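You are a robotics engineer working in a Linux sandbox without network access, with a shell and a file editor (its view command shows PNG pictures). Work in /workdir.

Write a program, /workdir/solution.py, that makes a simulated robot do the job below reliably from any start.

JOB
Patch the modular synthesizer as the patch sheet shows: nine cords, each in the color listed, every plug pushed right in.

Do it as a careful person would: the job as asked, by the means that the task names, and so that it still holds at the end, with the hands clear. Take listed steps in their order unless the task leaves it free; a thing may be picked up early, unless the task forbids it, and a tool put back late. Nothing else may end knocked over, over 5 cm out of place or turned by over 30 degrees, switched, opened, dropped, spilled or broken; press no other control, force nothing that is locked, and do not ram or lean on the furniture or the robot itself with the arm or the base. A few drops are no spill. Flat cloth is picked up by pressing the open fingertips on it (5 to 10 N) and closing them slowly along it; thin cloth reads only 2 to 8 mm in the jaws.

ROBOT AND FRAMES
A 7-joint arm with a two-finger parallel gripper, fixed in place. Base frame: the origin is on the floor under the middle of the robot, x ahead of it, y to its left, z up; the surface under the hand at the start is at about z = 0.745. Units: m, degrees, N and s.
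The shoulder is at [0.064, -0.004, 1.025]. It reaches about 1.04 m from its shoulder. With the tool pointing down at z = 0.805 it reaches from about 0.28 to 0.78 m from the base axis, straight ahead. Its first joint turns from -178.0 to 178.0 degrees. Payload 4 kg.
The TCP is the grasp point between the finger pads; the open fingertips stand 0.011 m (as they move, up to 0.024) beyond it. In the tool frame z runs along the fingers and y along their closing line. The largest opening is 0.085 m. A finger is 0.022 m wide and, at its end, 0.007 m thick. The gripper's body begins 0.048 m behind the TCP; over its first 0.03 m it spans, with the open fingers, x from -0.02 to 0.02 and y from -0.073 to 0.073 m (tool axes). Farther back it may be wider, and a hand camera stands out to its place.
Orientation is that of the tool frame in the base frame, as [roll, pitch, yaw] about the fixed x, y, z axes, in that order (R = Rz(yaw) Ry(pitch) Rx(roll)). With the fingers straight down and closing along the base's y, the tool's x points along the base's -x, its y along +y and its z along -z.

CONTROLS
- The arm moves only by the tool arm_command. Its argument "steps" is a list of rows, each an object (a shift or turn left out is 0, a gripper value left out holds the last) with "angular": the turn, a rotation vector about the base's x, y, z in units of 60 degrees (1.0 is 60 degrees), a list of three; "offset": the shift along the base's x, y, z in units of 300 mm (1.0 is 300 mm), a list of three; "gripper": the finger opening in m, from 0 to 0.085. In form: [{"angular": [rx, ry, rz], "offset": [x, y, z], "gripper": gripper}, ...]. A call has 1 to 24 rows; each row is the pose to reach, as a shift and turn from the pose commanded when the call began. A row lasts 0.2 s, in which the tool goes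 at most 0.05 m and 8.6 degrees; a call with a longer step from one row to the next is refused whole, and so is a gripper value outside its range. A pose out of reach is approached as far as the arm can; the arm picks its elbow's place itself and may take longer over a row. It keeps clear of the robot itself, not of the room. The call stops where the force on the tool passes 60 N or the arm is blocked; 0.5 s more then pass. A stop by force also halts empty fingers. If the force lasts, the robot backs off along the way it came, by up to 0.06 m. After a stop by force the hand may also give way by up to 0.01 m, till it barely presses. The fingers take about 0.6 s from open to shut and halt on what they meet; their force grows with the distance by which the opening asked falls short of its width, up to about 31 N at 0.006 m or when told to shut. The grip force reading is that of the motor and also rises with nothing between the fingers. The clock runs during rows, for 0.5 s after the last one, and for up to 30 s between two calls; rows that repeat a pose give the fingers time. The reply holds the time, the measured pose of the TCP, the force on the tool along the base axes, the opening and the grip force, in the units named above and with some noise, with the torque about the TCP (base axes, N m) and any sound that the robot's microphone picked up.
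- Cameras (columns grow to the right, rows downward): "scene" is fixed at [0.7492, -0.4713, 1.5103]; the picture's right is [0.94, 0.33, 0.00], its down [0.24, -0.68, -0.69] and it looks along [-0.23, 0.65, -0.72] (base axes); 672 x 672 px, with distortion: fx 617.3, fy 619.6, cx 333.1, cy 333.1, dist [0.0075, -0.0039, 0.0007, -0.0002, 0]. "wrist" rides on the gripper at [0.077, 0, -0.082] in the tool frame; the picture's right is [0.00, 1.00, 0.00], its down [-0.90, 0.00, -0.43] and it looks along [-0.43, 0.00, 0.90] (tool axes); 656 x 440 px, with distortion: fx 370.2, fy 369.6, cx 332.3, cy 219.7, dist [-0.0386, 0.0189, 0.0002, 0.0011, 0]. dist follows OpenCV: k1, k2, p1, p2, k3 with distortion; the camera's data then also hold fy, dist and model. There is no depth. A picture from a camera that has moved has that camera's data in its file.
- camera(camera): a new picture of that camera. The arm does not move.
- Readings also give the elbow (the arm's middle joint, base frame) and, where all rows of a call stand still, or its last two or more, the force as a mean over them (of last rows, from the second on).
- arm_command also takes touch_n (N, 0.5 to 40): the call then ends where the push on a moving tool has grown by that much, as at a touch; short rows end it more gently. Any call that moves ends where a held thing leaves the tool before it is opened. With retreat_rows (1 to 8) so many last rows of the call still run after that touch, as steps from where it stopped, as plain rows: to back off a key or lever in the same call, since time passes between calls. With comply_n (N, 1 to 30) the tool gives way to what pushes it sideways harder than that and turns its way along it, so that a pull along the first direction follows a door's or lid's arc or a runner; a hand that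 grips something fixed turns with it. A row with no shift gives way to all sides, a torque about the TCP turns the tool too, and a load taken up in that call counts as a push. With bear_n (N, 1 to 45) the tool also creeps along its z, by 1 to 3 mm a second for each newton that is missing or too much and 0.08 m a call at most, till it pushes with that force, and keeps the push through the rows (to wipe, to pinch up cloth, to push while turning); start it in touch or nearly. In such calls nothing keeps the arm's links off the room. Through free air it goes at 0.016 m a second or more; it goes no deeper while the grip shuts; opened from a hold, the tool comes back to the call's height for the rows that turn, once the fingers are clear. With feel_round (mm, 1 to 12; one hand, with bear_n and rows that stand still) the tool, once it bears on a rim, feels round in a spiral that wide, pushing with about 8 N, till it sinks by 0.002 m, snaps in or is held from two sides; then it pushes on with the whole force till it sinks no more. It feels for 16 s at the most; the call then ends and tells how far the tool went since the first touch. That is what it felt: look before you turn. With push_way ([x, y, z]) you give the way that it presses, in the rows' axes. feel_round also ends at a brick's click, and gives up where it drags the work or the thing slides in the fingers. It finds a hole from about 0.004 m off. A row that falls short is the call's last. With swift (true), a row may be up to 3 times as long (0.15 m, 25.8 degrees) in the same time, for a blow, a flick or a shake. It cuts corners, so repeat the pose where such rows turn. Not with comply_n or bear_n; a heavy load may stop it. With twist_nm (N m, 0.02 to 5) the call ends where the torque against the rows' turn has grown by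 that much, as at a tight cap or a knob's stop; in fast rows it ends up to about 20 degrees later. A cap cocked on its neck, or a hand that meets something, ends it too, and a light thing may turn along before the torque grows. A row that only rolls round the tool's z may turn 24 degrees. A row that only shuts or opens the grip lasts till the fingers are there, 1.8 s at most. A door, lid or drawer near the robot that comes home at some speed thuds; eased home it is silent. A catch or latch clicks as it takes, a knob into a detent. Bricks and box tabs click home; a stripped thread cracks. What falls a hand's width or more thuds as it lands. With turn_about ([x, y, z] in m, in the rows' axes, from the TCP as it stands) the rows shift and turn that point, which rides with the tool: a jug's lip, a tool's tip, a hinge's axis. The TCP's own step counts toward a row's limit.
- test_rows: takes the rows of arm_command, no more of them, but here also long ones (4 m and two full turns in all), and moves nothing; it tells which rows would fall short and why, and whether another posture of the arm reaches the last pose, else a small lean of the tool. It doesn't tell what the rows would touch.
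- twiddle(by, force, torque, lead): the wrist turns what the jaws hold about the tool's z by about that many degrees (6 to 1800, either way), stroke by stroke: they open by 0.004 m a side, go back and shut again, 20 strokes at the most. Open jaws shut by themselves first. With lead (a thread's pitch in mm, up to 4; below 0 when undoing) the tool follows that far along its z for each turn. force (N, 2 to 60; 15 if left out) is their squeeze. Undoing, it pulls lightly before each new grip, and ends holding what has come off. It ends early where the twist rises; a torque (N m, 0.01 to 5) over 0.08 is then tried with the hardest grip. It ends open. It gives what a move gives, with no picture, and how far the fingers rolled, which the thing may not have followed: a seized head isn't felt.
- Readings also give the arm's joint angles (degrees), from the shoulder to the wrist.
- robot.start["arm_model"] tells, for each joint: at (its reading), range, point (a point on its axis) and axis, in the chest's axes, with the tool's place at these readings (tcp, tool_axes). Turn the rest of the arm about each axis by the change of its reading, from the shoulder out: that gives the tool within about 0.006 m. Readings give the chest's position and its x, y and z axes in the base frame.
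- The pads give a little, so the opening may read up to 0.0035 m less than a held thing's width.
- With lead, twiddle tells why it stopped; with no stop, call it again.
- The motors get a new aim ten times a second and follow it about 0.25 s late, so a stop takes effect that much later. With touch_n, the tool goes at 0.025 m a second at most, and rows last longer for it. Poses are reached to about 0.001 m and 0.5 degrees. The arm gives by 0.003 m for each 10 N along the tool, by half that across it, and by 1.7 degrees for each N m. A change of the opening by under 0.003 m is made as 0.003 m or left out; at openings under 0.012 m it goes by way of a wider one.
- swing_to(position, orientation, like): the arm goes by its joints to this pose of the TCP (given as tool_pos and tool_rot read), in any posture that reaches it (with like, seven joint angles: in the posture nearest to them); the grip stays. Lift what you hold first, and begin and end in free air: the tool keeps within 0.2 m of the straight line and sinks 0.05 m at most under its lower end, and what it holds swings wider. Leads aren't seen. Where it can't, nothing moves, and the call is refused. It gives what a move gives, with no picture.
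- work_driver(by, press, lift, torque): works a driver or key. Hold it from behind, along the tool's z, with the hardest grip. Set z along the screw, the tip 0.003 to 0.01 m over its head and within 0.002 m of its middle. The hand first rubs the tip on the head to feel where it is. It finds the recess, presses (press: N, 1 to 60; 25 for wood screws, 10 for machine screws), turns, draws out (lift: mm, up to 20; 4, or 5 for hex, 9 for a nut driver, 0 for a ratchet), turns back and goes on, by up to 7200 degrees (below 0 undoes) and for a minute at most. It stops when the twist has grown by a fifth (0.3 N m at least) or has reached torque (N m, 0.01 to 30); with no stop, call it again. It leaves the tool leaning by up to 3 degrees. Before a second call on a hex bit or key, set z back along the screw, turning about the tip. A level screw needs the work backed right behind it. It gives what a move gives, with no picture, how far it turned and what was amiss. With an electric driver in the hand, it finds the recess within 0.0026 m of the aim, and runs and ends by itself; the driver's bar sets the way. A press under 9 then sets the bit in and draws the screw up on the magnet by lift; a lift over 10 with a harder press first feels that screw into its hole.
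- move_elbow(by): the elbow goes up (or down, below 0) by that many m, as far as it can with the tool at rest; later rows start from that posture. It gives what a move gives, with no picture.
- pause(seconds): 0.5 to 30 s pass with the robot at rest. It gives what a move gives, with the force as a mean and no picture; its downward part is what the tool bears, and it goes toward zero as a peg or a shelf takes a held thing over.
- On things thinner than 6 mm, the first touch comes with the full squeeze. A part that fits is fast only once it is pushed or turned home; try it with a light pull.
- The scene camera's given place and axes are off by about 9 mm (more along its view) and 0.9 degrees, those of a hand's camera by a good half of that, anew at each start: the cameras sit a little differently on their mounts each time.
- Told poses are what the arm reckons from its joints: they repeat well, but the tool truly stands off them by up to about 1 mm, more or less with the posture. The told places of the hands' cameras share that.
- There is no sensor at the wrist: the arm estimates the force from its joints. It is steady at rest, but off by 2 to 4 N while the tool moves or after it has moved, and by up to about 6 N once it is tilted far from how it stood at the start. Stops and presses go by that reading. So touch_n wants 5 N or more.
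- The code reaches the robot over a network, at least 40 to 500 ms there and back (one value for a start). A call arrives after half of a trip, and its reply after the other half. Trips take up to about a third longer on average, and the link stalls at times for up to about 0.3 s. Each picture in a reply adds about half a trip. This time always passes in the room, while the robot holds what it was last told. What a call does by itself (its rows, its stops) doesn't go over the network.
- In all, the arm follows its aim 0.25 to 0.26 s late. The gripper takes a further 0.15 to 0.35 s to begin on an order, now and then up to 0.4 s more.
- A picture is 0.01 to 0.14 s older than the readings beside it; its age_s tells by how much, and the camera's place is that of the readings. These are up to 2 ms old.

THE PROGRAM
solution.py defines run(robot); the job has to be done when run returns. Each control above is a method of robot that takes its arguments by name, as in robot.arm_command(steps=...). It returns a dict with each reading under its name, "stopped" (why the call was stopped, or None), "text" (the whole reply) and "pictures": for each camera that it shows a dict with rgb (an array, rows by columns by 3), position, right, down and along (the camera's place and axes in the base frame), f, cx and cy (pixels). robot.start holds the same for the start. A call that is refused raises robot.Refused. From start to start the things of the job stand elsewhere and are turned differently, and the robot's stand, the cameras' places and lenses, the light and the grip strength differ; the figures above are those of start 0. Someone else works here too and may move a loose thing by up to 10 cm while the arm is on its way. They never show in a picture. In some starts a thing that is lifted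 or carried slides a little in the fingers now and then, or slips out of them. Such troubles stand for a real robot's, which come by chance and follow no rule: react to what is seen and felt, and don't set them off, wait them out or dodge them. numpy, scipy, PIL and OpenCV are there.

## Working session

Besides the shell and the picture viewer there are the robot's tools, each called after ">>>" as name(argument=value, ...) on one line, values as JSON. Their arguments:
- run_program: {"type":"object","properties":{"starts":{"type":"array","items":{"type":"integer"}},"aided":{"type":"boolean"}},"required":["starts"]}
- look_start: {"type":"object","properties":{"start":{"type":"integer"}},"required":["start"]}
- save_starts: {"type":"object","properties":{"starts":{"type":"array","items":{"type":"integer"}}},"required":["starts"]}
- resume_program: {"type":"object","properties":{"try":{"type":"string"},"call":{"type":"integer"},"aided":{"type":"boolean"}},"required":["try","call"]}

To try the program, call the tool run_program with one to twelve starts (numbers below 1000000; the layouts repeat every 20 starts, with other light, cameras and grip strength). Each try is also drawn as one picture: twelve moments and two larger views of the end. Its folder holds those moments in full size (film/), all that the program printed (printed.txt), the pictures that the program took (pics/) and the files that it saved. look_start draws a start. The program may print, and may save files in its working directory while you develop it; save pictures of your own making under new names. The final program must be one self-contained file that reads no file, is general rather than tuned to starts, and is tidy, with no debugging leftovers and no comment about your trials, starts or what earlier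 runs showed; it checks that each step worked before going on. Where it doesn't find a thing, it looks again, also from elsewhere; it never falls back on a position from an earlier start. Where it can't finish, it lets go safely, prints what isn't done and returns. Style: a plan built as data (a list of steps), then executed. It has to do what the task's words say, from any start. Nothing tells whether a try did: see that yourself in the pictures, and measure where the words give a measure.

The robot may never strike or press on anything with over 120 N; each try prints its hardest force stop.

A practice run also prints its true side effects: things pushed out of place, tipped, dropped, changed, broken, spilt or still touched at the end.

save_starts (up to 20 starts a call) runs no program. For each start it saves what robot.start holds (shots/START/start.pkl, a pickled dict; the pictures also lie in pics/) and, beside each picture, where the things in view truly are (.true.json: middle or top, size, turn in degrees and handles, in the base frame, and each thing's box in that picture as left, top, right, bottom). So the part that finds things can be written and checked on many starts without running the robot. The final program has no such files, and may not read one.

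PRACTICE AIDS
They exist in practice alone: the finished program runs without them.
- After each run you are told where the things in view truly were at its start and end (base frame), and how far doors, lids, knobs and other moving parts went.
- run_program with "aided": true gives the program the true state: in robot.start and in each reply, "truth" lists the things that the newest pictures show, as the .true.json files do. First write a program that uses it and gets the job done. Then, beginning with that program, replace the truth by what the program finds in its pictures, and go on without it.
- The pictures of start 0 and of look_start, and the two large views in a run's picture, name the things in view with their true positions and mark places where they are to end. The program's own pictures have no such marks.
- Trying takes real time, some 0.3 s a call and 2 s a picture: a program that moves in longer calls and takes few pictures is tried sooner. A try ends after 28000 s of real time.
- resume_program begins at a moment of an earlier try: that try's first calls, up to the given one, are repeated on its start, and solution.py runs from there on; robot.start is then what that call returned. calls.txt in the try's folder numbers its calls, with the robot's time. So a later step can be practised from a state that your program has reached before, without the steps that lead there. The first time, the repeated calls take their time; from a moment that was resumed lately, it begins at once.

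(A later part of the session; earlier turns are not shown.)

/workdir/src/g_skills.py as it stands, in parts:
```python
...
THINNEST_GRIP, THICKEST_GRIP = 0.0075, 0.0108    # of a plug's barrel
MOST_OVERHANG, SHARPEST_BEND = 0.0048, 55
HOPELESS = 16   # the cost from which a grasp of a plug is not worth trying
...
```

```bash
cd /workdir; sed -n 420,800p src/g_skills.py
```

```text
        raise Trouble("the plug cannot be reached to be pulled out")

    def unplug(self, jack):
        """Pull the plug out of a jack, and keep hold of it."""
        arm, room = self.arm, self.room
        held, heading = self.reach_for(jack)
        place = self.sight_jack(jack)
        arm.move(placing(held, place - UP * PIN, -UP, heading), step=0.01, rest=1)
        arm.grip(0.0)
        rest, low = arm.force[2], arm.pose[2, 3]
        for _ in range(25):
            self.step_down(held, place, holding(held, -UP, heading), 0.45, -1)
            if arm.gap < 0.007 or arm.pose[2, 3] - low > PIN + 0.003 or rest - arm.force[2] > 30:
                break
            if rest - arm.force[2] > 8:
                self.wiggle()
        log("UNPLUG", jack, arm.gap, arm.pose[2, 3] - low); arm.look(True)  #DBG
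        if arm.gap < 0.007 or arm.pose[2, 3] - low < PIN:
            self.release()
            arm.snapped = False
            self.press_home(jack, place, heading)
            self.back_off()
            raise Trouble("the plug does not come out")
        del room.plugged[jack]
        self.held, self.width, self.trail = held, arm.gap, []
        self.carry([shifted(arm.pose, UP * 0.02)], 0.012)
        arm.shift(UP * 0.01 - heading * 0.09, step=0.012)
        self.check_grip()
        self.trail = [arm.aim]

    # ---- the first end of a cord

    def spot_cost(self, room_left, spot, direction):
        """How much may go wrong in taking up a plug that has been laid at this spot."""
        far = max(norm((spot - self.arm.kinematics.shoulder)[:2]) - 0.6, 0)
        return 6 * self.map.crowding(room_left, spot, direction) + 25 * far + 2 * sum(self.failures_at(spot, reach) for reach in (0.05, 0.11))

    def landings(self, jack, cord):
        """Places beside a jack for the cord's free end, the clearest first."""
        room, room_left = self.room, self.map.room_left(cord)
        x, y, _ = JACKS[jack]
        landings = []
        for angle in np.radians([39, 46, 53, 60, -39, -46, -53, -60]):
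            across, front = x + LAID_REACH * np.sin(angle), y - LAID_REACH * np.cos(angle)
            spot, beside = room.spot(across, front), abs(across) > CASE_HIGH[0] + 0.09
            outward = level(spot - room.jack(jack))
            if front > -0.205 and (front < -0.13 or beside):
                cost = max(40 * abs(front + 0.19) - 1.5 * beside, 0) + self.spot_cost(room_left, spot, outward)
                landings.append(Landing(spot, outward, cost))
        return sorted(landings, key=lambda landing: landing.cost)

    def pinned_at(self, cord):
        """The point at which a cord runs under the case, or None."""
        under = (self.room.clearance(cord.path) < 0.006) & (cord.path[:, 2] < self.room.table + 0.003)
        return cord.path[under.argmax()] if under.any() else None

    def cord_cost(self, cord):
        """How much may go wrong in lifting this cord off the table; another that it crosses near that one's end slides off."""
        cost, frees = 6 * min(cord.covered, 2) + 9 * (cord.other is None or self.pinned_at(cord) is not None), False
        for other in self.cords:
            gaps = norm(cord.path[:, None] - other.path).min(0)
            if other.plug is not cord.plug and other.plug is not cord.other and gaps.min() < 0.004:
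                alike = other.plug.colour == cord.plug.colour
                cost += alike * (1 + min(gaps.argmin(), len(gaps) - gaps.argmin()) / 10)
                frees |= not alike and other.covered > 1
        x, y, _ = self.room.local(cord.path.mean(0))
        return cost - 5 * frees + 8 * min(abs(x), 0.4) + 4 * max(y + 0.2, 0)

    def choose_cord(self, colour, jack):
        """The cord of this colour that is best to take, and how to grip its plug; or None twice."""
        choices = []
        for cord in self.cords:
            if cord.plug.colour == colour and (cord.other or not self.may_be_tied(cord.plug.middle, colour)):
                grasp = self.best_grasp(cord.plug, self.map, self.loose)
                cost = (grasp.cost if grasp else np.inf) + 7 * self.failures_at(cord.plug.middle, 0.015)
                log("   cord", self.room.local(cord.plug.middle)[:2], cost, self.cord_cost(cord))  #DBG
                if cost < HOPELESS:
                    choices.append((cost + self.cord_cost(cord) + self.landings(jack, cord)[0].cost, cord, grasp))
        log("  choices", [round(float(c[0]), 1) for c in choices])  #DBG
        return min(choices, key=lambda choice: choice[0], default=(0, None, None))[1:]

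    def first_end(self, colour, jack):
        """Take a cord of this colour off the table and plug it into the jack."""
        log("STEP put a", colour, "plug into", jack, 1)  #DBG
        cord, grasp = self.find_dropped_cord(colour)
        for everywhere in (False, True)[self.dropped is not None or not self.cords:]:
            self.survey(everywhere)
            if cord is None:
                cord, grasp = self.choose_cord(colour, jack)
            if cord is not None:
                break
        self.cord, self.dropped = cord, None
        pinned = cord and self.pinned_at(cord)
        log("  pinned", pinned)  #DBG
        if cord is None:
            self.take_by_lead(colour)
        if cord is None or not (self.take(cord.plug, grasp) and pinned is None and self.lay_cord(jack)):
            self.lay_clear(pinned)
            raise Trouble("a cord had to be laid clear first")
        self.insert(jack)

    def find_dropped_cord(self, colour):
        """A cord that was lost over the synthesizer, and how to grip it; or None twice."""
        if self.dropped is None or self.room.local(self.dropped)[1] < -0.2:
            return None, None
        x, y, _ = self.room.local(self.dropped)
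        plugs, _ = self.search(colour, self.room.spot(x, min(y, -0.08)), 0.36, lambda points: norm(points - self.dropped) < 0.45)
        choices = [(Cord(plug, None, plug.at(np.array([-0.04, 0]))), self.best_grasp(plug)) for plug in plugs
                   if not (self.lay_there(plug) or self.may_be_tied(plug.middle, colour) or self.failures_at(plug.middle, 0.015) > 1)]
        return min((choice for choice in choices if choice[1]), key=lambda choice: choice[1].cost, default=(None, None))

    def choose_lead(self, colour):
        """The piece of a lead that is best to grip, best of all a little behind a plug, and how; or None twice."""
        ends = np.array([plug.middle for plug in self.loose if plug.colour == colour] + [np.zeros(3)])
        jacks = np.array([self.room.jack(name) for name in self.room.plugged] + [np.zeros(3)])
        pieces = [(25 * min(abs(norm(ends - piece.middle).min() - 0.055), 0.12) + 7 * self.failures_at(piece.middle, 0.03)
                   + 60 * max(0.15 - norm(jacks - piece.middle).min(), 0), piece)
                  for piece in self.map.leads(colour) if not self.may_be_tied(piece.middle, colour)]
        best = (HOPELESS, None, None)
        for cost, piece in sorted(pieces, key=lambda item: item[0]):
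            grasp = self.best_grasp(piece, self.map, self.loose, lead_grasps()) if cost < best[0] else None
            if grasp and cost + grasp.cost < best[0]:
                best = (cost + grasp.cost, piece, grasp)
        log("  leads", len(pieces), best[0], best[1] and self.room.local(best[1].middle), best[2])  #DBG
        return best[1:]

    def take_by_lead(self, colour):
        """Grip a cord by its lead, where none of its plugs can be taken."""
        room = self.room
        piece, grasp = self.choose_lead(colour)
        if piece is None:
            self.dropped = room.spot(0, -0.05)
            raise Trouble(f"no {colour} cord can be taken")
        self.failed.append(piece.middle)
        self.pilot.approach(shifted(grasp.pose_for(piece, room), UP * 0.05))
        x, y, _ = room.local(piece.middle)
        pieces = TableMap(room, [self.arm.look()], (x - 0.025, y - 0.025), (x + 0.025, y + 0.025)).leads(colour, 0.001)
        seen = min(pieces, key=lambda other: norm(other.middle - piece.middle), default=None)
        if seen is None or norm(seen.middle - piece.middle) > 0.008:
            raise Trouble("the lead is no longer where it was")
        log("  lead moved", (seen.middle - piece.middle) * 1e3)  #DBG
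        piece = piece.moved(pose(seen.middle - piece.middle))
        self.pick_up(piece, shifted(grasp.pose_for(piece, room), -UP * 0.001), UP, 0.0015, 0.006)

    def lay_clear(self, pinned=None):
        """Draw the held cord past the case to a clear place where the arm works easily, and away from where it is pinned."""
        room, plug = self.room, self.held.moved(self.arm.aim)
        room_left, start = self.map.room_left(self.cord), room.spot(*room.local(plug.middle)[:2])
        places = []
        for x, y in itertools.product(np.linspace(-0.36, 0.36, 19), (-0.14, -0.165, -0.19)):
            spot = room.spot(x, y)
            clearances = room.clearance(np.linspace(start, spot, 30))
            short = 0 if pinned is None else max(0.17 - norm(spot - pinned) + norm(start - pinned), 0)
            if norm(spot - start) > 0.08 and clearances.min() > min(0.025, clearances[0] - 0.003):
                for turn in (0, 35, -35):
                    axis = about(UP, turn) @ level(spot - start)
                    laid = Plug(plug.colour, spot - PIN * axis + UP * BARREL_RADIUS, axis)
                    near = room.hand_clearance([Grasp(UP, 68, 1, 0).pose_for(laid, room)], touching=True)[0]
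                    cost = (self.spot_cost(room_left, spot, axis) + 8 * abs(norm(spot - start) - 0.18) + 50 * short + abs(turn) / 35
                            + 500 * max(0.008 - near, 0))
                    places.append((cost, spot, axis))
        places = [place[1:] for place in sorted(places, key=lambda place: place[0])[:10]]
        log("  clear", [(room.local(spot)[:2] * 1e3).round().tolist() for spot, _ in places])  #DBG
        self.put_down(places if self.cord else [(spot, level(plug.axis)) for spot, _ in places[:5]] + places)

    def lay_cord(self, jack):
        """Lift the held cord, lay its free end out on the table and bring the held plug over the jack; tells whether the arm can."""
        for landing in self.landings(jack, self.cord):
            legs = self.pilot.best_path(self.ways_with_cord(jack, landing))
            if legs:
                break
        else:
            return False
        log("  landing", self.room.local(landing.spot), landing.cost)  #DBG
        self.free_ends[jack] = landing.spot - 0.03 * landing.outward
        self.loose = [plug for plug in self.loose if norm(self.cord.path[[0, -1]] - plug.at(-BARREL - RELIEF)).min() > 0.012]
        self.carry(legs[0], 0.022, rest=6)
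        self.arm.scene()  #DBG
        self.carry(legs[1], 0.014)
        self.carry(legs[2], 0.018)
        self.arm.scene()  #DBG
        return True

    def ways_with_cord(self, jack, landing):
        """Ways to lift the whole cord, trail its free end to the landing and bring the held plug over the jack."""
        room, held, start = self.room, self.held, self.arm.aim
        hook, outward = held.at(-0.085), landing.outward
        here, touchdown = apply(start, hook), landing.spot + 0.05 * outward
        headings = [(cost + max(40 - angle_between(-heading, outward), 0) / 10, heading) for cost, heading in self.headings(held, jack)]
        choices = []
        for dip, skew, pull, long_way in itertools.product((65, 40), (0, 0.5), (0, 0.08, 0.16), (False, True)):
            turn = holding(held, -level(outward + skew * room.back), leaning(room.back, 90 - dip))
            x, y, _ = room.local(here - pull * self.pilot.outward(here))
            top = pose(room.spot(x, max(y, -0.2), CARRY_HEIGHT), turn, hook)
            lift = [*turning(start, top, long_way), pose(room.spot(x, np.clip(y, -0.2, -0.15), CARRY_HEIGHT), turn, hook),
                    pose(touchdown + UP * CARRY_HEIGHT, turn, hook)]
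            lay = [pose(touchdown + UP * height - outward * back, turn, hook) for height, back in ((0.31, 0.005), (0.27, 0.075), (0.215, 0.135))]
            for cost, heading in headings:
                arrive = [placing(held, room.jack(jack) + UP * height - heading * short, -UP, heading) for height, short in ((0.06, 0.025), (0.03, 0))]
                home = [placing(held, room.jack(jack) - UP * PIN, -UP, heading)]
                choices.append((cost + (65 - dip) / 40 + skew + 12 * pull + 0.5 * long_way, [lift, lay, arrive, home]))
        return choices

    # ---- the second end

    def find_free_end(self, jack):
        """The plug at the other end of the cord that is in this jack, or None."""
        room, colour = self.room, self.room.plugged[jack]
        root = room.jack(jack) + UP * (BARREL + RELIEF)
        near, self.dropped = self.free_ends.get(jack, root) if self.dropped is None else self.dropped, None
        last = list(room.plugged.values()).count(colour) == 2 * [line[0] for line in PATCH_SHEET].count(colour) - 1
        plugs, seen = [], []
        for (x, y, _), distance in ((room.local(near), 0.28), (JACKS[jack] - [0, 0.07, 0], 0.38), (room.local(near), 0.2)):
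            found, views = self.search(colour, room.spot(x, min(y, -0.04)), distance, lambda points: norm(points - root) < CORD_LENGTH + 0.01)
            plugs, seen = distinct(plugs + found), seen + views
            bends = [bend_to_panel(views, plug, room) if views else 180 for plug in plugs]
            sure = [(bend / 250 + norm(plug.middle - near) + 200 * plug.misfit + 0.3 * self.lay_there(plug), plug)
                    for bend, plug in zip(bends, plugs) if last or bend < SHARPEST_BEND]
            log("  sure", [(room.local(p.front) * 1e3).round().tolist() for _, p in sure]); log("  bends", np.round(bends))  #DBG
            if sure:
                return min(sure, key=lambda item: item[0])[1]
            new = [plug for plug in plugs if not self.lay_there(plug)]
            if new and distance > 0.3:
                whole = [cord.plug for cord in TableMap(room, seen).cords(plugs_on_table(room, seen, [colour])) if cord.other]
                new = [plug for plug in new if all(norm(plug.middle - other.middle) > 0.008 for other in whole)]
            if len(seen) > 3 and len(new) == 1 and norm(new[0].middle - near) < 0.12:
                return new[0]
        return None

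    def second_end(self, first, jack):
        """Plug the free end of the cord that is in the jack `first` into the other jack."""
        log("STEP put a", self.room.plugged[first], "plug into", jack, 2)  #DBG
        room = self.room
        root = room.jack(first) + UP * (BARREL + RELIEF)

        def tether(path):
            return norm(path[:, :3, :3] @ self.held.at(-BARREL - RELIEF) + path[:, :3, 3] - root).max() < CORD_LENGTH - 0.035

        plug = self.find_free_end(first)
        grasp = plug and self.failures_at(plug.middle, 0.02) % 3 < 2 and self.best_grasp(plug)
        if not grasp:
            self.failed.append(self.free_ends.get(first, root))
            self.unplug(first)
            if self.lay_cord(first):
                self.insert(first)
            else:
                self.lay_clear()
            raise Trouble("the cord had to be laid anew")
        self.free_ends[first] = plug.middle
        legs = self.pilot.best_path(self.ways_with_free_end(jack), tether) if self.take(plug, grasp) else None
        if legs is None:
            landings = sorted(self.landings(first, self.cord), key=lambda landing: landing.cost + 10 * norm(landing.spot - plug.middle))
            self.free_ends[first] = self.put_down([(landing.spot - landing.outward * short, about(UP, turn) @ landing.outward)
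                                                   for landing in landings[:2] for short in (0, 0.03) for turn in (0, 25, -25)], tether)
            self.failed.append(plug.middle)
            raise Trouble("the free end had to be laid out anew")
        self.carry(legs[0], 0.02)
        self.carry(legs[1], 0.014)
        self.arm.scene()  #DBG
        self.insert(jack)

    def ways_with_free_end(self, jack):
        """Ways to bring the held plug over the jack so that the slack of its cord falls to the back."""
        room, held, start = self.room, self.held, self.arm.aim
        place, choices = room.jack(jack), []
        for (cost, heading), tilt, height, long_way in itertools.product(self.headings(held, jack), (50, 30), (0.15, 0.11), (False, True)):
            def tilted(tip, degrees):
                return placing(held, tip, leaning(-heading, degrees), heading)

            lifted, over = self.pilot.raised(start, 0.15), tilted(place + UP * height, tilt)
            lower = [tilted(place + UP * 0.065 + heading * 0.015, tilt * 0.8), tilted(place + UP * 0.03, 0)]
            choices.append((cost + (50 - tilt) / 20 + 15 * (0.15 - height) + 3 * long_way,
                            [[lifted, *turning(lifted, over, long_way)], lower, [tilted(place - UP * PIN, 0)]]))
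        return choices

    # ---- the steps of the plan

    def patch(self, colour, first, second):
        """Join two jacks with a cord of this colour, going on from whichever end is in already."""
        plugged = self.room.plugged
        if first not in plugged and second not in plugged:
            self.first_end(colour, first)
        for done, jack in ((first, second), (second, first)):
            if jack not in plugged:
                self.second_end(done, jack)

    def check_plugs(self):
        """Look whether each plug still stands in its jack."""
        room = self.room
        views = [self.pilot.look_at(room.spot(x, -0.02, CASE_HEIGHT), 0.3, lean=35) for x in (-0.14, 0, 0.14)]
        gone = [jack for jack in room.plugged if self.seen_bare(jack, views)]
        for jack in gone:
            del room.plugged[jack]
            self.dropped = room.jack(jack)
        if gone:
            raise Trouble("no plug is seen in " + ", ".join(gone))

    def stand_clear(self):
        self.arm.move(self.pilot.raised(self.arm.aim, 0.28), grip=OPENING)

    def take_back(self):
        """Take the held plug back the way it came; where its cord hung free, lay that out from there, so that it forms no loop."""
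        high = [k for k, tool in enumerate(self.trail) if apply(tool, PINCH)[2] > self.room.table + CARRY_HEIGHT - 0.035]
        if high:
            self.arm.move(*self.trail[high[-1]:][::-1], step=0.018)
            del self.trail[high[-1] + 1:]
            with contextlib.suppress(Trouble):
                self.lay_clear()
        if self.held is not None:
            self.arm.move(*self.trail[::-1], step=0.018)
        self.dropped = apply(self.arm.pose, PINCH)

    def recover(self):
        """Put back what the hand holds and let go of it; then see whether the panel has been moved."""
        arm = self.arm
        if self.held is not None and arm.gap > 0.002 and self.trail:
            self.take_back()
        self.held, self.trail = None, []
        arm.grip(OPENING)
        if self.pilot:
            arm.move(shifted(arm.aim, -0.04 * arm.aim[:3, 2]), self.pilot.raised(shifted(arm.aim, -0.04 * arm.aim[:3, 2]), 0.12))
            view = self.pilot.look_at(self.room.spot(0, -0.07), 0.38)
            if view:
                self.follow_panel([view])


# ---------------------------------------------------------------- the plan

@dataclass
class Step:
    text: str
    skill: object
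    arguments: tuple = ()
    attempts: int = 1


def make_plan():
    plan = [Step("find the synthesizer", Patcher.find_synthesizer, attempts=3)]
    for line, backward in WORK_ORDER:
        colour, *jacks = PATCH_SHEET[line]
        first, second = jacks[::-1] if backward else jacks
        plan.append(Step(f"join {first} and {second} in {colour}", Patcher.patch, (colour, first, second), attempts=14))
    return plan + [Step("check the plugs", Patcher.check_plugs)]


def execute(step, patcher):
    """Carry out a step, with a recovery after each attempt that fails; tells whether it worked."""
    for attempt in range(step.attempts):
        if time.time() - patcher.arm.began > 6500: return False  #DBG
        log("PLAN", step.text, attempt)  #DBG
        try:
            step.skill(patcher, *step.arguments)
            return True
        except Exception as fault:
            print(f"{step.text}: {fault}")
            log("TROUBLE", fault, "" if isinstance(fault, Trouble) else "CRASH " + __import__("traceback").format_exc()); patcher.arm.scene()  #DBG
        try:
            patcher.recover()
        except Exception as fault:
            print(f"recovery: {fault}")
            log("TROUBLE recovery", fault, "" if isinstance(fault, Trouble) else "CRASH " + __import__("traceback").format_exc())  #DBG
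    return False


def run(robot):
    patcher = Patcher(robot)
    first, *work = make_plan()
    undone = [first] + work
    if execute(first, patcher):
        for _ in range(2):
            undone = [step for step in work if not execute(step, patcher)]
            if not undone:
                break
        patcher.stand_clear()
    print("not done: " + "; ".join(step.text for step in undone) if undone else "all nine cords are patched")
```

```bash
cd /workdir; cat src/c_plugs.py; grep -n "def bend_to_panel" -A45 src/e_room.py
```

```text
# ---------------------------------------------------------------- finding plugs

@dataclass
class Plug:
    colour: str
    front: np.ndarray    # middle of the barrel's front face
    axis: np.ndarray     # from the cord to the pin
    misfit: float = 0.0  # of its outline in the pictures, in metres

    def at(self, along):
        return self.front + np.multiply.outer(along, self.axis)

    @property
    def middle(self):
        return self.at(-BARREL / 2)

    def moved(self, frame):
        return Plug(self.colour, apply(frame, self.front), frame[:3, :3] @ self.axis, self.misfit)


def outline_table():
    """Points of a plug's coloured outline: place along it, radius, angle from its side toward its front."""
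    half = [(s, BARREL_RADIUS, 0) for s in np.linspace(-0.023, -0.002, 7)]
    half += [(-0.027, 0.0036, 0), (-0.03, 0.0032, 0), (-0.033, 0.0027, 0)]
    half += [(0, BARREL_RADIUS, angle) for angle in (20, 40, 55, 70, 84)]
    return np.array(half + [(s, radius, 180 - angle) for s, radius, angle in half])


OUTLINE = outline_table()


def outline(front, axis, eye):
    """Points in space on the outline of plugs as seen from `eye`; works on arrays of plugs."""
    sight = unit(eye - front + axis * BARREL / 2)
    side = unit(np.cross(axis, sight))
    forward = np.cross(side, axis) * np.where(np.sum(axis * sight, -1, keepdims=True) < 0, 1, -1)
    along, radius, angle = (OUTLINE[:, k, None] for k in range(3))
    return (front[..., None, :] + along * axis[..., None, :]
            + radius * (np.cos(np.radians(angle)) * side[..., None, :] + np.sin(np.radians(angle)) * forward[..., None, :]))


def colour_depth(view, colour, points):
    """How far, in metres, points appear inside a colour, and which of them the view shows."""
    pixels = view.project(points)
    return sample(view.field(colour), pixels) * view.pixel_size(points), view.shows(pixels)


def plug_misfit(views, colour, front, axis):
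    """Mean distance of plugs' outlines from the outline of their colour, over the views that show them."""
    total, count = 0.0, 0.0
    spine = front[..., None, :] + np.array([-0.004, -0.012, -0.021, -0.03, -0.039])[:, None] * axis[..., None, :]
    for view in views:
        depth, shown = colour_depth(view, colour, outline(front, axis, view.place))
        inner, _ = colour_depth(view, colour, spine)
        error = np.minimum(np.abs(depth), 0.002).mean(-1) + np.clip(0.0005 - inner, 0, 0.002).mean(-1)
        seen = shown.mean(-1) > 0.9
        total, count = total + error * seen, count + seen
    return np.where(count > 0, total / np.maximum(count, 1), 1.0), count


def shows_plug(view, plug):
    return view.shows(view.project(outline(plug.front, plug.axis, view.place))).mean() > 0.9


def lying_on(ground):
    return [(0.0, ground + BARREL_RADIUS), (-BARREL, ground + BARREL_RADIUS)]


def fit_plug(views, plug, rests=()):
    """Fit a plug to the views that show it; `rests` are places along it whose heights are known."""
    views = [view for view in views if shows_plug(view, plug)]
    across = axes(plug.axis, np.roll(plug.axis, 1) * [1, -1, 1] + 1e-3)[:, :2]

    def unpack(x):
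        axis = unit(plug.axis + across @ x[3:] / 20)
        return plug.middle + x[:3] / 1000 + axis * BARREL / 2, axis

    def misfit(x):
        front, axis = unpack(x)
        parts = [colour_depth(view, plug.colour, outline(front, axis, view.place))[0] * 1000 for view in views]
        parts += [np.full(12, (front[2] + along * axis[2] - height) * 1000) for along, height in rests]
        return np.concatenate(parts + [x * 0.03])

    x = robust_fit(misfit, np.zeros(5), 0.1, (0.8, 0.5, 0.3, 0.3, 0.3, 0.3))
    front, axis = unpack(x)
    return Plug(plug.colour, front, axis, float(plug_misfit(views, plug.colour, front, axis)[0]))


def sphere_directions(count):
    k = np.arange(count) + 0.5
    z, angle = 1 - 2 * k / count, np.pi * (1 + 5 ** 0.5) * k
    return np.column_stack([np.sqrt(1 - z * z) * np.cos(angle), np.sqrt(1 - z * z) * np.sin(angle), z])


def ridge_pixels(view, colour):
    """Pixels along the middle of a colour's patches, and the half width there."""
    field = view.field(colour)
    rows, columns = np.nonzero((field > 1.0) & (field > cv2.dilate(field, disc(1)) - 0.3))
    return np.column_stack([columns, rows]).astype(float), field[rows, columns]


def best_plugs(views, colour, seeds, scores, directions, limit, rests=(), views_needed=1):
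    """Plugs that fit at the seed points, the best first."""
    plugs = []
    shifts = np.linspace(-0.01, 0.01, 7)[:, None, None] + BARREL / 2
    for _ in range(16):
        if not len(seeds):
            break
        near = norm(seeds - seeds[scores.argmax()]) < 0.012
        weights = np.exp((scores[near] - scores.max()) / 0.0003)
        centre = weights @ seeds[near] / weights.sum()
        fronts = (centre + shifts * directions).reshape(-1, 3)
        tried = np.tile(directions, (len(shifts), 1))
        errors, count = plug_misfit(views, colour, fronts, tried)
        errors[count < views_needed] = 1
        first = errors.argmin()
        second = np.where(tried @ tried[first] < 0.5, errors, 1).argmin()
        fits = [fit_plug(views, Plug(colour, fronts[k], tried[k]), rests) for k in (first, second) if errors[k] < 0.0016]
        plug = min(fits, key=lambda fit: fit.misfit, default=None)
        if plug is not None and plug.misfit < limit:
            plugs.append(plug)
            near |= norm(seeds[:, None] - plug.at(np.linspace(-0.03, 0, 7))).min(1) < 0.006
        seeds, scores = seeds[~near], scores[~near]
    return distinct(plugs)


def distinct(plugs):
    kept = []
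    for plug in sorted(plugs, key=lambda plug: plug.misfit):
        spine = plug.at(np.linspace(-BARREL, 0, 6))
        if all(other.colour != plug.colour or norm(spine - other.middle).min() > 0.007 for other in kept):
            kept.append(plug)
    return kept


def lying_plugs(view, colour, table):
    """Plugs of a colour that lie on the table, from one view."""
    pixels, half_width = ridge_pixels(view, colour)
    if not len(pixels):
        return []
    rays = view.rays(pixels)
    height = table + BARREL_RADIUS
    points = view.place + rays * ((height - view.place[2]) / np.minimum(rays[:, 2], -0.05))[:, None]
    radius = half_width * view.pixel_size(points)
    thick = (radius > 0.0031) & (radius < 0.007) & (rays[:, 2] < -0.3)
    angles = np.radians(np.arange(0, 360, 10))
    directions = np.column_stack([np.cos(angles), np.sin(angles), 0 * angles])
    return best_plugs([view], colour, points[thick], -np.abs(radius[thick] - 0.0045), directions, 0.0007, lying_on(table))


def plugs_in_space(views, colour, wanted):
    """Plugs of a colour in any attitude, from views taken from several places; `wanted` limits the search."""
    seeds = []
    for view in views:
        pixels, half_width = ridge_pixels(view, colour)
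        if len(pixels):
            depths = np.outer(view.focal[0] * BARREL_RADIUS / half_width, np.linspace(0.72, 1.3, 40))
            points = (view.place + view.rays(pixels)[:, None] * depths[..., None]).reshape(-1, 3)
            seeds.append(points[wanted(points)])
    seeds = np.concatenate(seeds or [np.zeros((0, 3))])
    if not len(seeds):
        return []
    depths, shown = map(np.array, zip(*(colour_depth(view, colour, seeds) for view in views)))
    thick = shown & (depths > 0.003)
    good = (thick.sum(0) >= 2) & (thick.sum(0) >= shown.sum(0) - 1)
    scores = np.where(thick, np.minimum(depths, 0.0045) - 0.0025, 0).sum(0)
    plugs = best_plugs(views, colour, seeds[good], scores[good], sphere_directions(220), 0.0008, views_needed=2)
    return [plug for plug in plugs if wanted(plug.middle[None])[0]]


39:def bend_to_panel(views, plug, room):
40-    """The sharpest bend, in degrees over 2 cm, of the lead that is seen to climb from a plug onto the synthesizer; 180 if none does.
41-
42-    A sharp bend tells that the trace has gone over to another cord at a crossing.
43-    """
44-    def sights(points):
45-        return map(np.array, zip(*(colour_depth(view, plug.colour, points) for view in views)))
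46-
47-    def toll(points):
48-        depths, shown = sights(points)
49-        return np.where(shown, np.clip(1.3 - 1000 * depths, 0, 4), 1.0).mean(0) + 4 * (points[:, 2] < room.table - 0.002)
50-
51-    _, path = trace(plug, toll, FREE_BENDS)
52-    depths, shown = sights(path)
53-    sure = np.all((depths > 0) | ~shown, 0) & (shown.sum(0) >= 2)
54-    local = room.local(path)
55-    over = np.all((local > CASE_LOW * [1, 1, 0]) & (local < CASE_HIGH + UP), 1)
56-    if np.sum(sure & over) < 3:
57-        return 180.0
58-    ways = np.vstack([np.tile(-plug.axis, (4, 1)), np.diff(path[:np.argmax(sure & over) + 2], axis=0)])
59-    return angle_between(ways[:-4], ways[4:]).max()
60-
61-
62-# ---------------------------------------------------------------- the room
63-
64-class Room:
65-    """The synthesizer with its plugs, and all else that the hand has to keep clear of."""
66-
67-    def __init__(self, panel, plugged=()):
68-        self.panel = panel
69-        self.plugged = dict(plugged)    # for each jack that is taken, the plug's colour
70-
71-    @property
72-    def table(self):
73-        return self.panel[2, 3] - CASE_HEIGHT
74-
75-    @property
76-    def right(self):
77-        return self.panel[:3, 0]
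78-
79-    @property
80-    def back(self):
81-        return self.panel[:3, 1]
82-
83-    def jack(self, name):
84-        return apply(self.panel, JACKS[name])
```

```bash
cd /workdir; cat src/d_arm.py
```

```text
# ---------------------------------------------------------------- the arm

class Kinematics:
    """The arm's joints, for many postures at once."""

    def __init__(self, start):
        model, chest = start["arm_model"], np.array(start["chest position"])
        self.zero, self.range = np.radians(model["at"]), np.radians(model["range"])
        self.points, self.axes = np.array(model["point"]) + chest, unit(model["axis"])
        self.tool = pose(np.array(model["tcp"]) + chest, Rotation.from_matrix(np.array(model["tool_axes"]).T).as_matrix())
        self.cross = np.array([np.cross(np.eye(3), axis) for axis in self.axes])
        self.shoulder = self.points[1]

    def forward(self, joints):
        """Tool places, tool rotations, Jacobians and the joints' places."""
        turn, shift = np.tile(np.eye(3), (len(joints), 1, 1)), np.zeros((len(joints), 3))
        points, directions = [], []
        for angle, point, axis, cross in zip((joints - self.zero).T, self.points, self.axes, self.cross):
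            points.append(turn @ point + shift)
            directions.append(turn @ axis)
            turn = turn @ (np.eye(3) + np.sin(angle)[:, None, None] * cross + (1 - np.cos(angle))[:, None, None] * (cross @ cross))
            shift = points[-1] - turn @ point
        place = turn @ self.tool[:3, 3] + shift
        points, directions = np.stack(points, 1), np.stack(directions, 1)
        jacobian = np.concatenate([np.cross(directions, place[:, None] - points), 0.3 * directions], 2).transpose(0, 2, 1)
        return place, turn @ self.tool[:3, :3], jacobian, points

    def step(self, joints, goals, wish=None):
        """One least-motion step toward the goal poses: new joints, error before it, the elbow's height."""
        place, turn, jacobian, points = self.forward(joints)
        error = np.concatenate([goals[:, :3, 3] - place, 0.3 * rotation_vector(goals[:, :3, :3] @ turn.transpose(0, 2, 1))], 1)
        solver = jacobian.transpose(0, 2, 1) @ np.linalg.inv(jacobian @ jacobian.transpose(0, 2, 1) + 2e-5 * np.eye(6))
        change = (solver @ error[..., None])[..., 0]
        if wish is not None:
            change += wish - (solver @ jacobian @ wish[..., None])[..., 0]
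        change *= np.minimum(1, 0.35 / np.maximum(np.abs(change).max(1, keepdims=True), 1e-9))
        return joints + change, norm(error), points[:, 3, 2]

    def drift(self, joints):
        """How far the tool gives sideways for each metre that it gives upward under a push."""
        jacobian = self.forward(joints[None])[2][0, :3]
        give = jacobian @ (np.array([1, 2, 1.3, 1, 1, 1, 1]) * jacobian[2])
        return give / give[2] - UP

    def margin(self, joints):
        """Degrees to the nearest end of a joint's range; the elbow's ends count as a little farther off."""
        room = np.minimum(joints - self.range[:, 0], self.range[:, 1] - joints)
        room[..., 3] = np.minimum(2 * (self.range[3, 1] - joints[..., 3]), joints[..., 3] - np.radians(12))
        return np.degrees(room.min(-1))

    def postures(self, goals):
        """For each pose the plainest posture, elbow up, and its margin, which is negative out of reach."""
        goals = np.repeat(np.asarray(goals), 4, 0)
        wrist = goals[:, :3, 3] - 0.31 * goals[:, :3, 2] - self.shoulder
        bearing = np.arctan2(wrist[:, 1], wrist[:, 0])
        joints = np.tile([[0, 0.5, 0, 1.5, 0, q6, q7] for q6 in (1.1, -0.9) for q7 in (1.0, -1.0)], (len(goals) // 4, 1))
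        joints[:, 0] = bearing
        for k in range(45):
            wish = np.maximum(self.range[:, 0] + 0.25 - joints, 0) - np.maximum(joints - self.range[:, 1] + 0.25, 0)
            wish[:, 2] -= 0.4 * joints[:, 2]
            joints, error, _ = self.step(joints, goals, wish * (k < 38))
            joints[:, ::2] = (joints[:, ::2] + np.pi) % (2 * np.pi) - np.pi
            joints[:, 1::2] = np.clip(joints[:, 1::2], self.range[1::2, 0], self.range[1::2, 1])
        margin = np.where(error < 0.002, self.margin(joints), -1 - 100 * error)
        cost = np.abs(joints[:, 2::2]) @ [1, 0.5, 0.2] + 0.2 * np.maximum(12 - margin, 0) + 10 * (margin < 0)
        best = np.arange(0, len(goals), 4) + cost.reshape(-1, 4).argmin(1)
        return joints[best], margin[best]

    def track(self, joints, paths):
        """What the arm makes of rows, for several paths: last joints, least margin, lowest elbow and largest joint step."""
        joints = np.broadcast_to(joints, (len(paths), 7)).copy()
        margin, elbow, strain = np.full(len(paths), 90.0), np.full(len(paths), 9.0), np.zeros(len(paths))
        for k in range(max(map(len, paths))):
            goals, before = np.array([path[min(k, len(path) - 1)] for path in paths]), joints.copy()
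            busy = np.flatnonzero([k < len(path) and least > -5 for path, least in zip(paths, margin)])
            for _ in range(12):
                if len(busy):
                    joints[busy], error, height = self.step(joints[busy], goals[busy])
                    elbow[busy] = np.minimum(elbow[busy], height)
                    busy = busy[error > 0.002]
            margin = np.minimum(margin, self.margin(joints))
            margin[busy] = -9
            strain = np.maximum(strain, np.degrees(np.abs(joints - before).max(1)))
        return joints, margin, elbow, strain

    def poses(self, joints):
        places, turns, _, _ = self.forward(joints)
        return np.array([pose(place, turn) for place, turn in zip(places, turns)])

    def lifted(self, joints, degrees):
        """The posture with the whole arm tipped up about the shoulder."""
        return joints + np.eye(7)[1] * np.copysign(np.radians(degrees), self.forward(joints[None])[2][0, 2, 1])


class Arm:
    """The robot's controls, in terms of poses."""

    def __init__(self, robot):
        self.robot = robot
        start = robot.start
        if "arm_model" not in start:  #DBG
            start = pickle.load(open(f"/workdir/shots/{int(os.getcwd().split('start')[-1].split('_')[0]) % 20}/start.pkl", "rb"))  #DBG
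        self.kinematics = Kinematics(start)
        self.bias, self.snapped = np.eye(4), False
        self.note(robot.start)
        self.aim = self.pose
        self.mounts, self.correction, self.view = [], np.zeros(6), None
        self.calls, self.began = 0, time.time()  #DBG

    def note(self, reply):
        """Take in a reply's readings; tells whether the move was done in full."""
        self.reply = reply  #DBG
        self.reading = pose(np.array(reply["tool_pos"]), Rotation.from_euler("xyz", reply["tool_rot"], degrees=True).as_matrix())
        self.pose = self.reading @ self.bias
        self.snapped |= "snap" in reply["text"]
        self.joints = np.radians(reply["joint angles"])
        self.gap = reply["finger_gap"]
        self.force = np.array(reply["wrist_force"])
        return not reply["stopped"] and "out of reach" not in reply["text"]

    def say(self, tag, goal=None):  #DBG
        self.calls += 1; r = self.reply  #DBG
        skip = ('time', 'tool_pos', 'tool_rot', 'wrist_force', 'ft_torque', 'finger_gap', 'gripper_force', 'joint angles', 'elbow', 'chest position', 'chest axes', "joints allow a turn about the tool's z of", 'mean force')  #DBG
        extra = [l for l in r['text'].split('\n') if l.split(':')[0] not in skip]  #DBG
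        err = '' if goal is None else np.round((self.pose[:3, 3] - goal[:3, 3]) * 1e3, 1)  #DBG
        log(f"    #{self.calls} {tag} t={r['time']} w={time.time() - self.began:.0f}", r['tool_pos'], err, 'F', r['wrist_force'], r['finger_gap'], np.round(r['joint angles']).astype(int), *extra)  #DBG

    def steps(self, rows):
        return [{"offset": ((row[:3, 3] - self.aim[:3, 3]) / 0.3).tolist(),
                 "angular": (np.degrees(rotation_vector(row[:3, :3] @ self.aim[:3, :3].T)) / 60).tolist()} for row in rows]

    def reaches(self, rows):
        """Whether the robot itself finds these rows within its reach."""
        picked = np.unique(np.linspace(0, len(rows) - 1, 24).round().astype(int))
        self.calls += 1  #DBG
        try:
            text = self.robot.test_rows(steps=self.steps(rows[picked]))["text"]
        except self.robot.Refused:
            return True
        log(f"    #{self.calls} test", text[:150])  #DBG
        return "fall short" not in text

    def follow(self, rows, grip=None, **options):
        """Go through the rows; tells whether all were reached."""
        for first in range(0, len(rows), 24):
            part = rows[first:first + 24]
            steps = self.steps(part)
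            if grip is not None:
                steps[0]["gripper"] = float(grip)
            done = self.note(self.robot.arm_command(steps=steps, **options))
            self.say(f"rows{len(steps)}", part[-1])  #DBG
            self.aim = part[-1] if done else self.pose
            if not done:
                return False
        return True

    def move(self, *poses, step=0.04, turn=7.5, rest=0, grip=None, **options):
        rows = path_through([self.aim, *poses], step, turn)
        return self.follow(np.concatenate([rows] + [rows[-1:]] * rest), grip, **options)

    def shift(self, by, **options):
        return self.move(shifted(self.aim, by), **options)

    def grip(self, gap):
        self.follow([self.aim], gap)

    def swing(self, goal, joints):
        try:
            done = self.note(self.robot.swing_to(
                position=goal[:3, 3].tolist(), orientation=Rotation.from_matrix(goal[:3, :3]).as_euler("xyz", degrees=True).tolist(),
                like=np.degrees(joints).tolist()))
        except self.robot.Refused:
            log("swing refused"); self.calls += 1  #DBG
            return False
        self.say("swing", goal)  #DBG
        self.aim = self.pose
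        return done

    @property
    def told_mount(self):
        """The hand camera's pose in the tool frame, as the robot tells it."""
        mean = np.mean(self.mounts, 0)
        return pose(mean[:3, 3], Rotation.from_matrix(mean[:3, :3]).as_matrix())

    def view_of(self, picture):
        view = View(picture, self.gap)
        if not self.correction.any():
            self.mounts.append(inverse(self.reading) @ view.told)
        return view.mount_on_hand(self.told_mount, self.correction)

    def look(self, pressing=False):
        """A view from the hand. It tells the tool's pose best, so later moves count from it unless the hand presses."""
        reply = self.robot.camera(camera="wrist")
        self.snapped |= "snap" in reply["text"]
        picture = reply["pictures"]["wrist"]
        view = self.view = self.view_of(picture)
        self.calls += 1; view.n = self.calls; log(f"    #{self.calls} look", np.round((view.tool[:3, 3] - self.aim[:3, 3]) * 1e3, 1), np.degrees(rotation_vector(view.tool[:3, :3] @ self.aim[:3, :3].T)).round(1))  #DBG
        os.makedirs("d", exist_ok=True); cv2.imwrite(f"d/{self.calls:04d}.png", view.rgb[:, :, ::-1]); pickle.dump(dict(pic={k: v for k, v in picture.items() if k != "rgb"}, gap=self.gap, pose=self.pose, mount=self.told_mount, corr=self.correction), open(f"d/{self.calls:04d}.pkl", "wb"))  #DBG
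        self.pose, self.bias = view.tool, inverse(self.reading) @ view.tool
        if not pressing:
            self.aim = view.tool
        return view

    def would_show(self, tool, points):
        """Whether the hand camera would show these points from a pose, past the fingers as they stood in the last view."""
        return self.view.shows(self.view.project(points, tool @ inverse(self.view.tool) @ self.view.camera), 10).all()

    def scene(self):
        view = View(self.robot.camera(camera="scene")["pictures"]["scene"])
        self.calls += 1; log(f"    #{self.calls} scene"); os.makedirs("d", exist_ok=True); cv2.imwrite(f"d/{self.calls:04d}s.png", view.rgb[:, :, ::-1])  #DBG
        return view


CAMERA_MOUNT = pose(np.array([0.077, 0, -0.081]), axes([-0.43, 0, 0.903], Y))


def viewpoint(target, distance, sight, heading):
    """The tool pose whose camera looks along `sight`, with the heading upward in the picture and the target above the fingers."""
    turn = axes(sight, np.cross(heading, UP))
    return pose(target, turn, distance * np.array([0, -0.12, 1])) @ inverse(CAMERA_MOUNT)


def leaning(direction, degrees):
    """The direction that leans from straight down toward a level direction."""
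    return about(np.cross(direction, UP), degrees) @ -UP
```

```bash
cd /workdir; sed -i 's/MOST_OVERHANG, SHARPEST_BEND = 0.0048, 55/MOST_OVERHANG, SHARPEST_BEND = 0.0048, 62/' src/g_skills.py; cat src/*.py > solution.py; python -c "import solution; print('ok')"; cp -r src src_020; cat src/e_room.py
```

```text
ok


# ---------------------------------------------------------------- following cords

FLAT_BENDS = np.radians(block([-34, -24, -16, -9, -4, 0, 4, 9, 16, 24, 34], [0], [0])[:, :2])
FREE_BENDS = np.radians(block([-30, -16, -6, 0, 6, 16, 30], [-30, -16, -6, 0, 6, 16, 30], [0])[:, :2])


def trace(plug, toll, choices, others=()):
    """Follow a plug's cord in steps of 5 mm, each with one of the choices of a sideways and an upward bend.

    The path that pays the least toll and bends least wins. Gives the plug among `others` at which it ends,
    or None, and the path as far as it is sure.
    """
    x, y, z = -plug.axis
    paths, headings = plug.at(-BARREL - RELIEF)[None, None], np.array([[np.arctan2(y, x), np.arcsin(z) * choices[:, 1].any()]])
    bends, costs, best = np.zeros((1, 2)), np.zeros(1), (np.inf, None, None)
    for count in range(1, 61):
        parent, bend = np.repeat(np.arange(len(costs)), len(choices)), np.tile(choices, (len(costs), 1))
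        climb = headings[parent, 1] + bend[:, 1]
        bearing = headings[parent, 0] + bend[:, 0] / np.maximum(np.abs(np.cos(climb)), 0.4)
        way = np.column_stack([np.cos(bearing) * np.cos(climb), np.sin(bearing) * np.cos(climb), np.sin(climb)])
        place = paths[parent, -1] + 0.005 * way
        cost = costs[parent] + toll(place) + toll(place - 0.0025 * way) + 3 * norm(bend) ** 2 + 5 * norm(bend - bends[parent]) ** 2
        order = np.argsort(cost)
        keys = np.round(np.column_stack([place / 0.002, way / 0.25]))[order] @ [1e12, 1e9, 1e6, 1e4, 1e2, 1]
        keep = order[np.sort(np.unique(keys, return_index=True)[1])[:160]]
        paths = np.concatenate([paths[parent[keep]], place[keep, None]], 1)
        headings, bends, costs = np.column_stack([bearing, climb])[keep], bend[keep], cost[keep]
        for other in others if count * 0.005 > CORD_LENGTH - 0.03 else ():
            total = costs + 2000 * norm(paths[:, -1] - other.at(-BARREL - RELIEF)) + 20 * (1 - way[keep] @ other.axis)
            if total.min() < min(best[0], costs.min() + 25, 85):
                best = (total.min(), other, paths[total.argmin()])
    if best[1] is None:
        return None, paths[0][:max(2, np.argmax(np.append(np.cumsum(toll(paths[0]) > 1.5) > 2, True)) - 2)]
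    return best[1:]


def bend_to_panel(views, plug, room):
    """The sharpest bend, in degrees over 2 cm, of the lead that is seen to climb from a plug onto the synthesizer; 180 if none does.

    A sharp bend tells that the trace has gone over to another cord at a crossing.
    """
    def sights(points):
        return map(np.array, zip(*(colour_depth(view, plug.colour, points) for view in views)))

    def toll(points):
        depths, shown = sights(points)
        return np.where(shown, np.clip(1.3 - 1000 * depths, 0, 4), 1.0).mean(0) + 4 * (points[:, 2] < room.table - 0.002)

    _, path = trace(plug, toll, FREE_BENDS)
    depths, shown = sights(path)
    sure = np.all((depths > 0) | ~shown, 0) & (shown.sum(0) >= 2)
    local = room.local(path)
    over = np.all((local > CASE_LOW * [1, 1, 0]) & (local < CASE_HIGH + UP), 1)
    if np.sum(sure & over) < 3:
        return 180.0
    ways = np.vstack([np.tile(-plug.axis, (4, 1)), np.diff(path[:np.argmax(sure & over) + 2], axis=0)])
    return angle_between(ways[:-4], ways[4:]).max()


# ---------------------------------------------------------------- the room

class Room:
    """The synthesizer with its plugs, and all else that the hand has to keep clear of."""

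    def __init__(self, panel, plugged=()):
        self.panel = panel
        self.plugged = dict(plugged)    # for each jack that is taken, the plug's colour

    @property
    def table(self):
        return self.panel[2, 3] - CASE_HEIGHT

    @property
    def right(self):
        return self.panel[:3, 0]

    @property
    def back(self):
        return self.panel[:3, 1]

    def jack(self, name):
        return apply(self.panel, JACKS[name])

    def spot(self, x, y, height=0.0):
        """The point at this height over the table."""
        return apply(self.panel, np.array([x, y, height - CASE_HEIGHT]))

    def local(self, points):
        return apply(inverse(self.panel), points)

    def obstacles(self, arches):
        """Rounded boxes in the panel frame: case, patch sheet, walls, knobs, plugs, and the space of their cords."""
        boxes = [(CASE_LOW, CASE_HIGH, 0), ([-0.27, 0.09, -1], [0.27, 1, 0.05], 0), ([-0.27, 0.125, -1], [0.27, 1, 0.27], 0),
                 ([-2, -1, -1], [-0.66, 1, 2], 0), ([-2, 0.28, -1], [2, 1, 2], 0)]
        boxes += [([x, KNOB_ROW, 0], [x, KNOB_ROW, 0.018], 0.009) for x in MODULE_X]
        boxes += [(JACKS[name], JACKS[name] + UP * 0.04, BARREL_RADIUS) for name in self.plugged]
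        if arches:
            boxes += [(JACKS[name], JACKS[name] + UP * 0.075, 0.045) for name in self.plugged]
        return [np.array(column, np.float32) for column in zip(*boxes)]

    def clearance(self, points, arches=False):
        """Distance of points from the obstacles, up to 0.03 m."""
        local = self.local(points).astype(np.float32)
        flat = local.reshape(-1, 3)
        least = np.full(len(flat), 0.03, np.float32)
        for low, high, radius in zip(*self.obstacles(arches)):
            near = np.flatnonzero((flat[:, 1] > low[1] - radius - 0.03) & (flat[:, 2] < high[2] + radius + 0.03))
            outside = np.maximum(np.maximum(low - flat[near], flat[near] - high), 0)
            least[near] = np.minimum(least[near], norm(outside) - radius)
        return least.reshape(local.shape[:-1])

    def in_sight(self, eye, point):
        """Whether nothing of the synthesizer stands before a point."""
        return self.clearance(point + np.outer(np.linspace(0, 0.12, 25), unit(eye - point))).min() > 0.002

    def ground(self, point):
        """The height of what lies under a point: the panel or the table."""
        local = self.local(point)[:2]
        return self.panel[2, 3] if np.all((local > CASE_LOW[:2]) & (local < CASE_HIGH[:2])) else self.table

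    def hand_clearance(self, poses, arches=False, touching=False):
        """For each pose, how near the hand comes to anything; with `touching`, the fingertips may reach the ground."""
        poses = np.asarray(poses)
        points = HAND @ poses[:, :3, :3].transpose(0, 2, 1) + poses[:, None, :3, 3]
        points[:, HAND[:, 2] > 0.008, 2] += 0.009 * touching
        return np.minimum(self.clearance(points, arches), points[..., 2] - self.table).min(1)


@dataclass
class Cord:
    """A loose cord on the table, as seen from one of its plugs."""
    plug: Plug
    other: Plug = None
    path: np.ndarray = None
    covered: int = 0


class TableMap:
    """What lies on the table, in cells of a millimetre."""

    def __init__(self, room, views, low=(-0.64, -0.38), high=(0.64, 0.2), without=None):
        self.room, self.frame, self.low = room, room.panel, np.array(low)
        xs, ys = (np.arange(a, b, 0.001) for a, b in zip(low, high))
        grid = np.stack([*np.meshgrid(xs, ys), np.full((len(ys), len(xs)), 0.003 - CASE_HEIGHT)], -1)
        free = (np.abs(grid[..., 0]) > CASE_HIGH[0] + 0.06 * (grid[..., 1] > CASE_HIGH[1])) | (grid[..., 1] < CASE_LOW[1])
        points, nearest = apply(self.frame, grid), np.full(free.shape, 9.0)
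        self.depth = {colour: np.full(free.shape, -0.6, np.float32) for colour in COLOURS}
        for view in views:
            distance = norm(points - view.place)
            rows, columns = np.nonzero(free & (distance < np.minimum(nearest, 0.6)))
            pixels = view.project(points[rows, columns])
            shown = view.shows(pixels, 4) & (sample(cv2.dilate(view.hand, disc(4)), pixels) < 0.5)
            if without is not None:
                spine = view.project(without.at(np.linspace(-0.05, 0, 26)))
                shown &= norm(pixels[:, None] - spine).min(1) * view.pixel_size(without.middle) > 0.006
            cells = rows[shown], columns[shown]
            nearest[cells] = distance[cells]
            for colour in COLOURS:
                self.depth[colour][cells] = sample(view.field(colour), pixels[shown]) * view.pixel_size(points[cells]) * 1000
        self.seen = nearest < 9
        self.taken = (np.max(list(self.depth.values()), 0) > 0).astype(np.uint8)
        self.taken = cv2.morphologyEx(self.taken, cv2.MORPH_OPEN, np.ones((2, 2), np.uint8))

    def cells(self, points):
        return (apply(inverse(self.frame), points)[..., :2] - self.low) * 1000

    def draw(self, image, points, value, width):
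        cv2.polylines(image, [np.round(self.cells(points) * 4).astype(np.int32)], False, value, width, shift=2)

    def heights(self, plugs):
        """How high the loose things stand in each cell."""
        heights = 0.005 * self.taken.astype(np.float32)
        for plug in plugs:
            self.draw(heights, plug.at(np.array([0, PIN - 0.001])), 0.007, 3)
            self.draw(heights, plug.at(np.array([-0.028, -0.003])), 0.0095, 8)
        return heights

    def in_the_way(self, heights, plug, grasps):
        """For each grasp of the plug, how many points of the fingers would meet other loose things."""
        heights = heights.copy()
        self.draw(heights, plug.at(np.array([-0.036, PIN - 0.003])), 0, 12)
        points = FINGERTIPS @ grasps[:, :3, :3].transpose(0, 2, 1) + grasps[:, None, :3, 3]
        tops = sample(heights, self.cells(points))
        return np.sum((tops > 0.002) & (points[..., 2] < self.room.table + tops), 1)

    def room_left(self, cord):
        """For each cell, how far it is from all loose things but this cord."""
        taken = self.taken.copy()
        if cord is not None:
            self.draw(taken, cord.path, 0, 12)
            for plug in (cord.plug, cord.other or cord.plug):
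                self.draw(taken, plug.at(np.array([-0.034, 0])), 0, 14)
        return cv2.distanceTransform(1 - taken, cv2.DIST_L2, 3) / 1000

    def crowding(self, room_left, spot, direction):
        """From 0 to 1, how much a plug that is laid at this spot would have around it."""
        bed = spot + np.outer(np.linspace(-0.04, 0.03, 8), direction)
        return np.mean(np.maximum(1 - sample(room_left, self.cells(bed)) / 0.03, 0))

    def leads(self, colour, spacing=0.012):
        """Straight pieces of the leads of a colour, each as the plug that would lie there."""
        depth = self.depth[colour]
        cells = np.column_stack(np.nonzero((depth > 0.5) & (depth > cv2.dilate(depth, disc(1)) - 0.3))[::-1])
        pieces = []
        for cell in cells:
            near = cells[norm(cells - cell) < 11]
            _, sizes, (way, _) = np.linalg.svd(np.vstack([near, cell]) - near.mean(0), full_matrices=False)
            middle = apply(self.frame, np.append(self.low + cell / 1000, CORD_RADIUS - CASE_HEIGHT))
            straight = sizes[1] < 0.18 * sizes[0] and np.ptp(near @ way) > 18 and depth[near[:, 1], near[:, 0]].max() < 3
            if straight and all(norm(piece.middle - middle) > spacing for piece in pieces):
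                axis = self.frame[:3, :2] @ way
                pieces.append(Plug(colour, middle + axis * BARREL / 2, axis))
        return pieces

    def follow(self, plug, others):
        """The cord of a plug, traced to one of the other plugs; cords of other colours may cross it."""
        own = self.depth[plug.colour]
        crossing = np.max([self.depth[colour] for colour in COLOURS if colour != plug.colour], 0)
        tolls = np.minimum(np.clip(1.3 - own, 0, 4), np.where(crossing > -1.5, 1.0, 4)).astype(np.float32)
        other, path = trace(plug, lambda points: sample(tolls, self.cells(points)), FLAT_BENDS, others)
        path[:, 2] = self.room.table + CORD_RADIUS
        if other is None:
            path = path[:max(2, np.argmin(np.append(sample(self.seen.astype(np.float32), self.cells(path)) > 0.5, False)))]
        fine = self.cells(np.concatenate([path[:-1] + k * np.diff(path, axis=0) for k in (0, 0.25, 0.5, 0.75)]))
        return Cord(plug, other, path, int(np.sum((sample(crossing, fine) > -0.3) & (sample(own, fine) < 0))))

    def cords(self, plugs):
        """The cord of each plug; one that is lost on the way may still be traced from its other end."""
        cords = [self.follow(plug, [other for other in plugs if other.colour == plug.colour and other is not plug]) for plug in plugs]
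        backward = {id(cord.other): Cord(cord.other, cord.plug, cord.path[::-1], cord.covered) for cord in cords if cord.other}
        return [cord if cord.other else backward.get(id(cord.plug), cord) for cord in cords]


def plugs_on_table(room, views, colours=COLOURS):
    """All plugs that lie flat on the table in these views."""
    return distinct([plug for view in views for colour in colours for plug in lying_plugs(view, colour, room.table)
                     if room.in_sight(view.place, plug.middle)])
```

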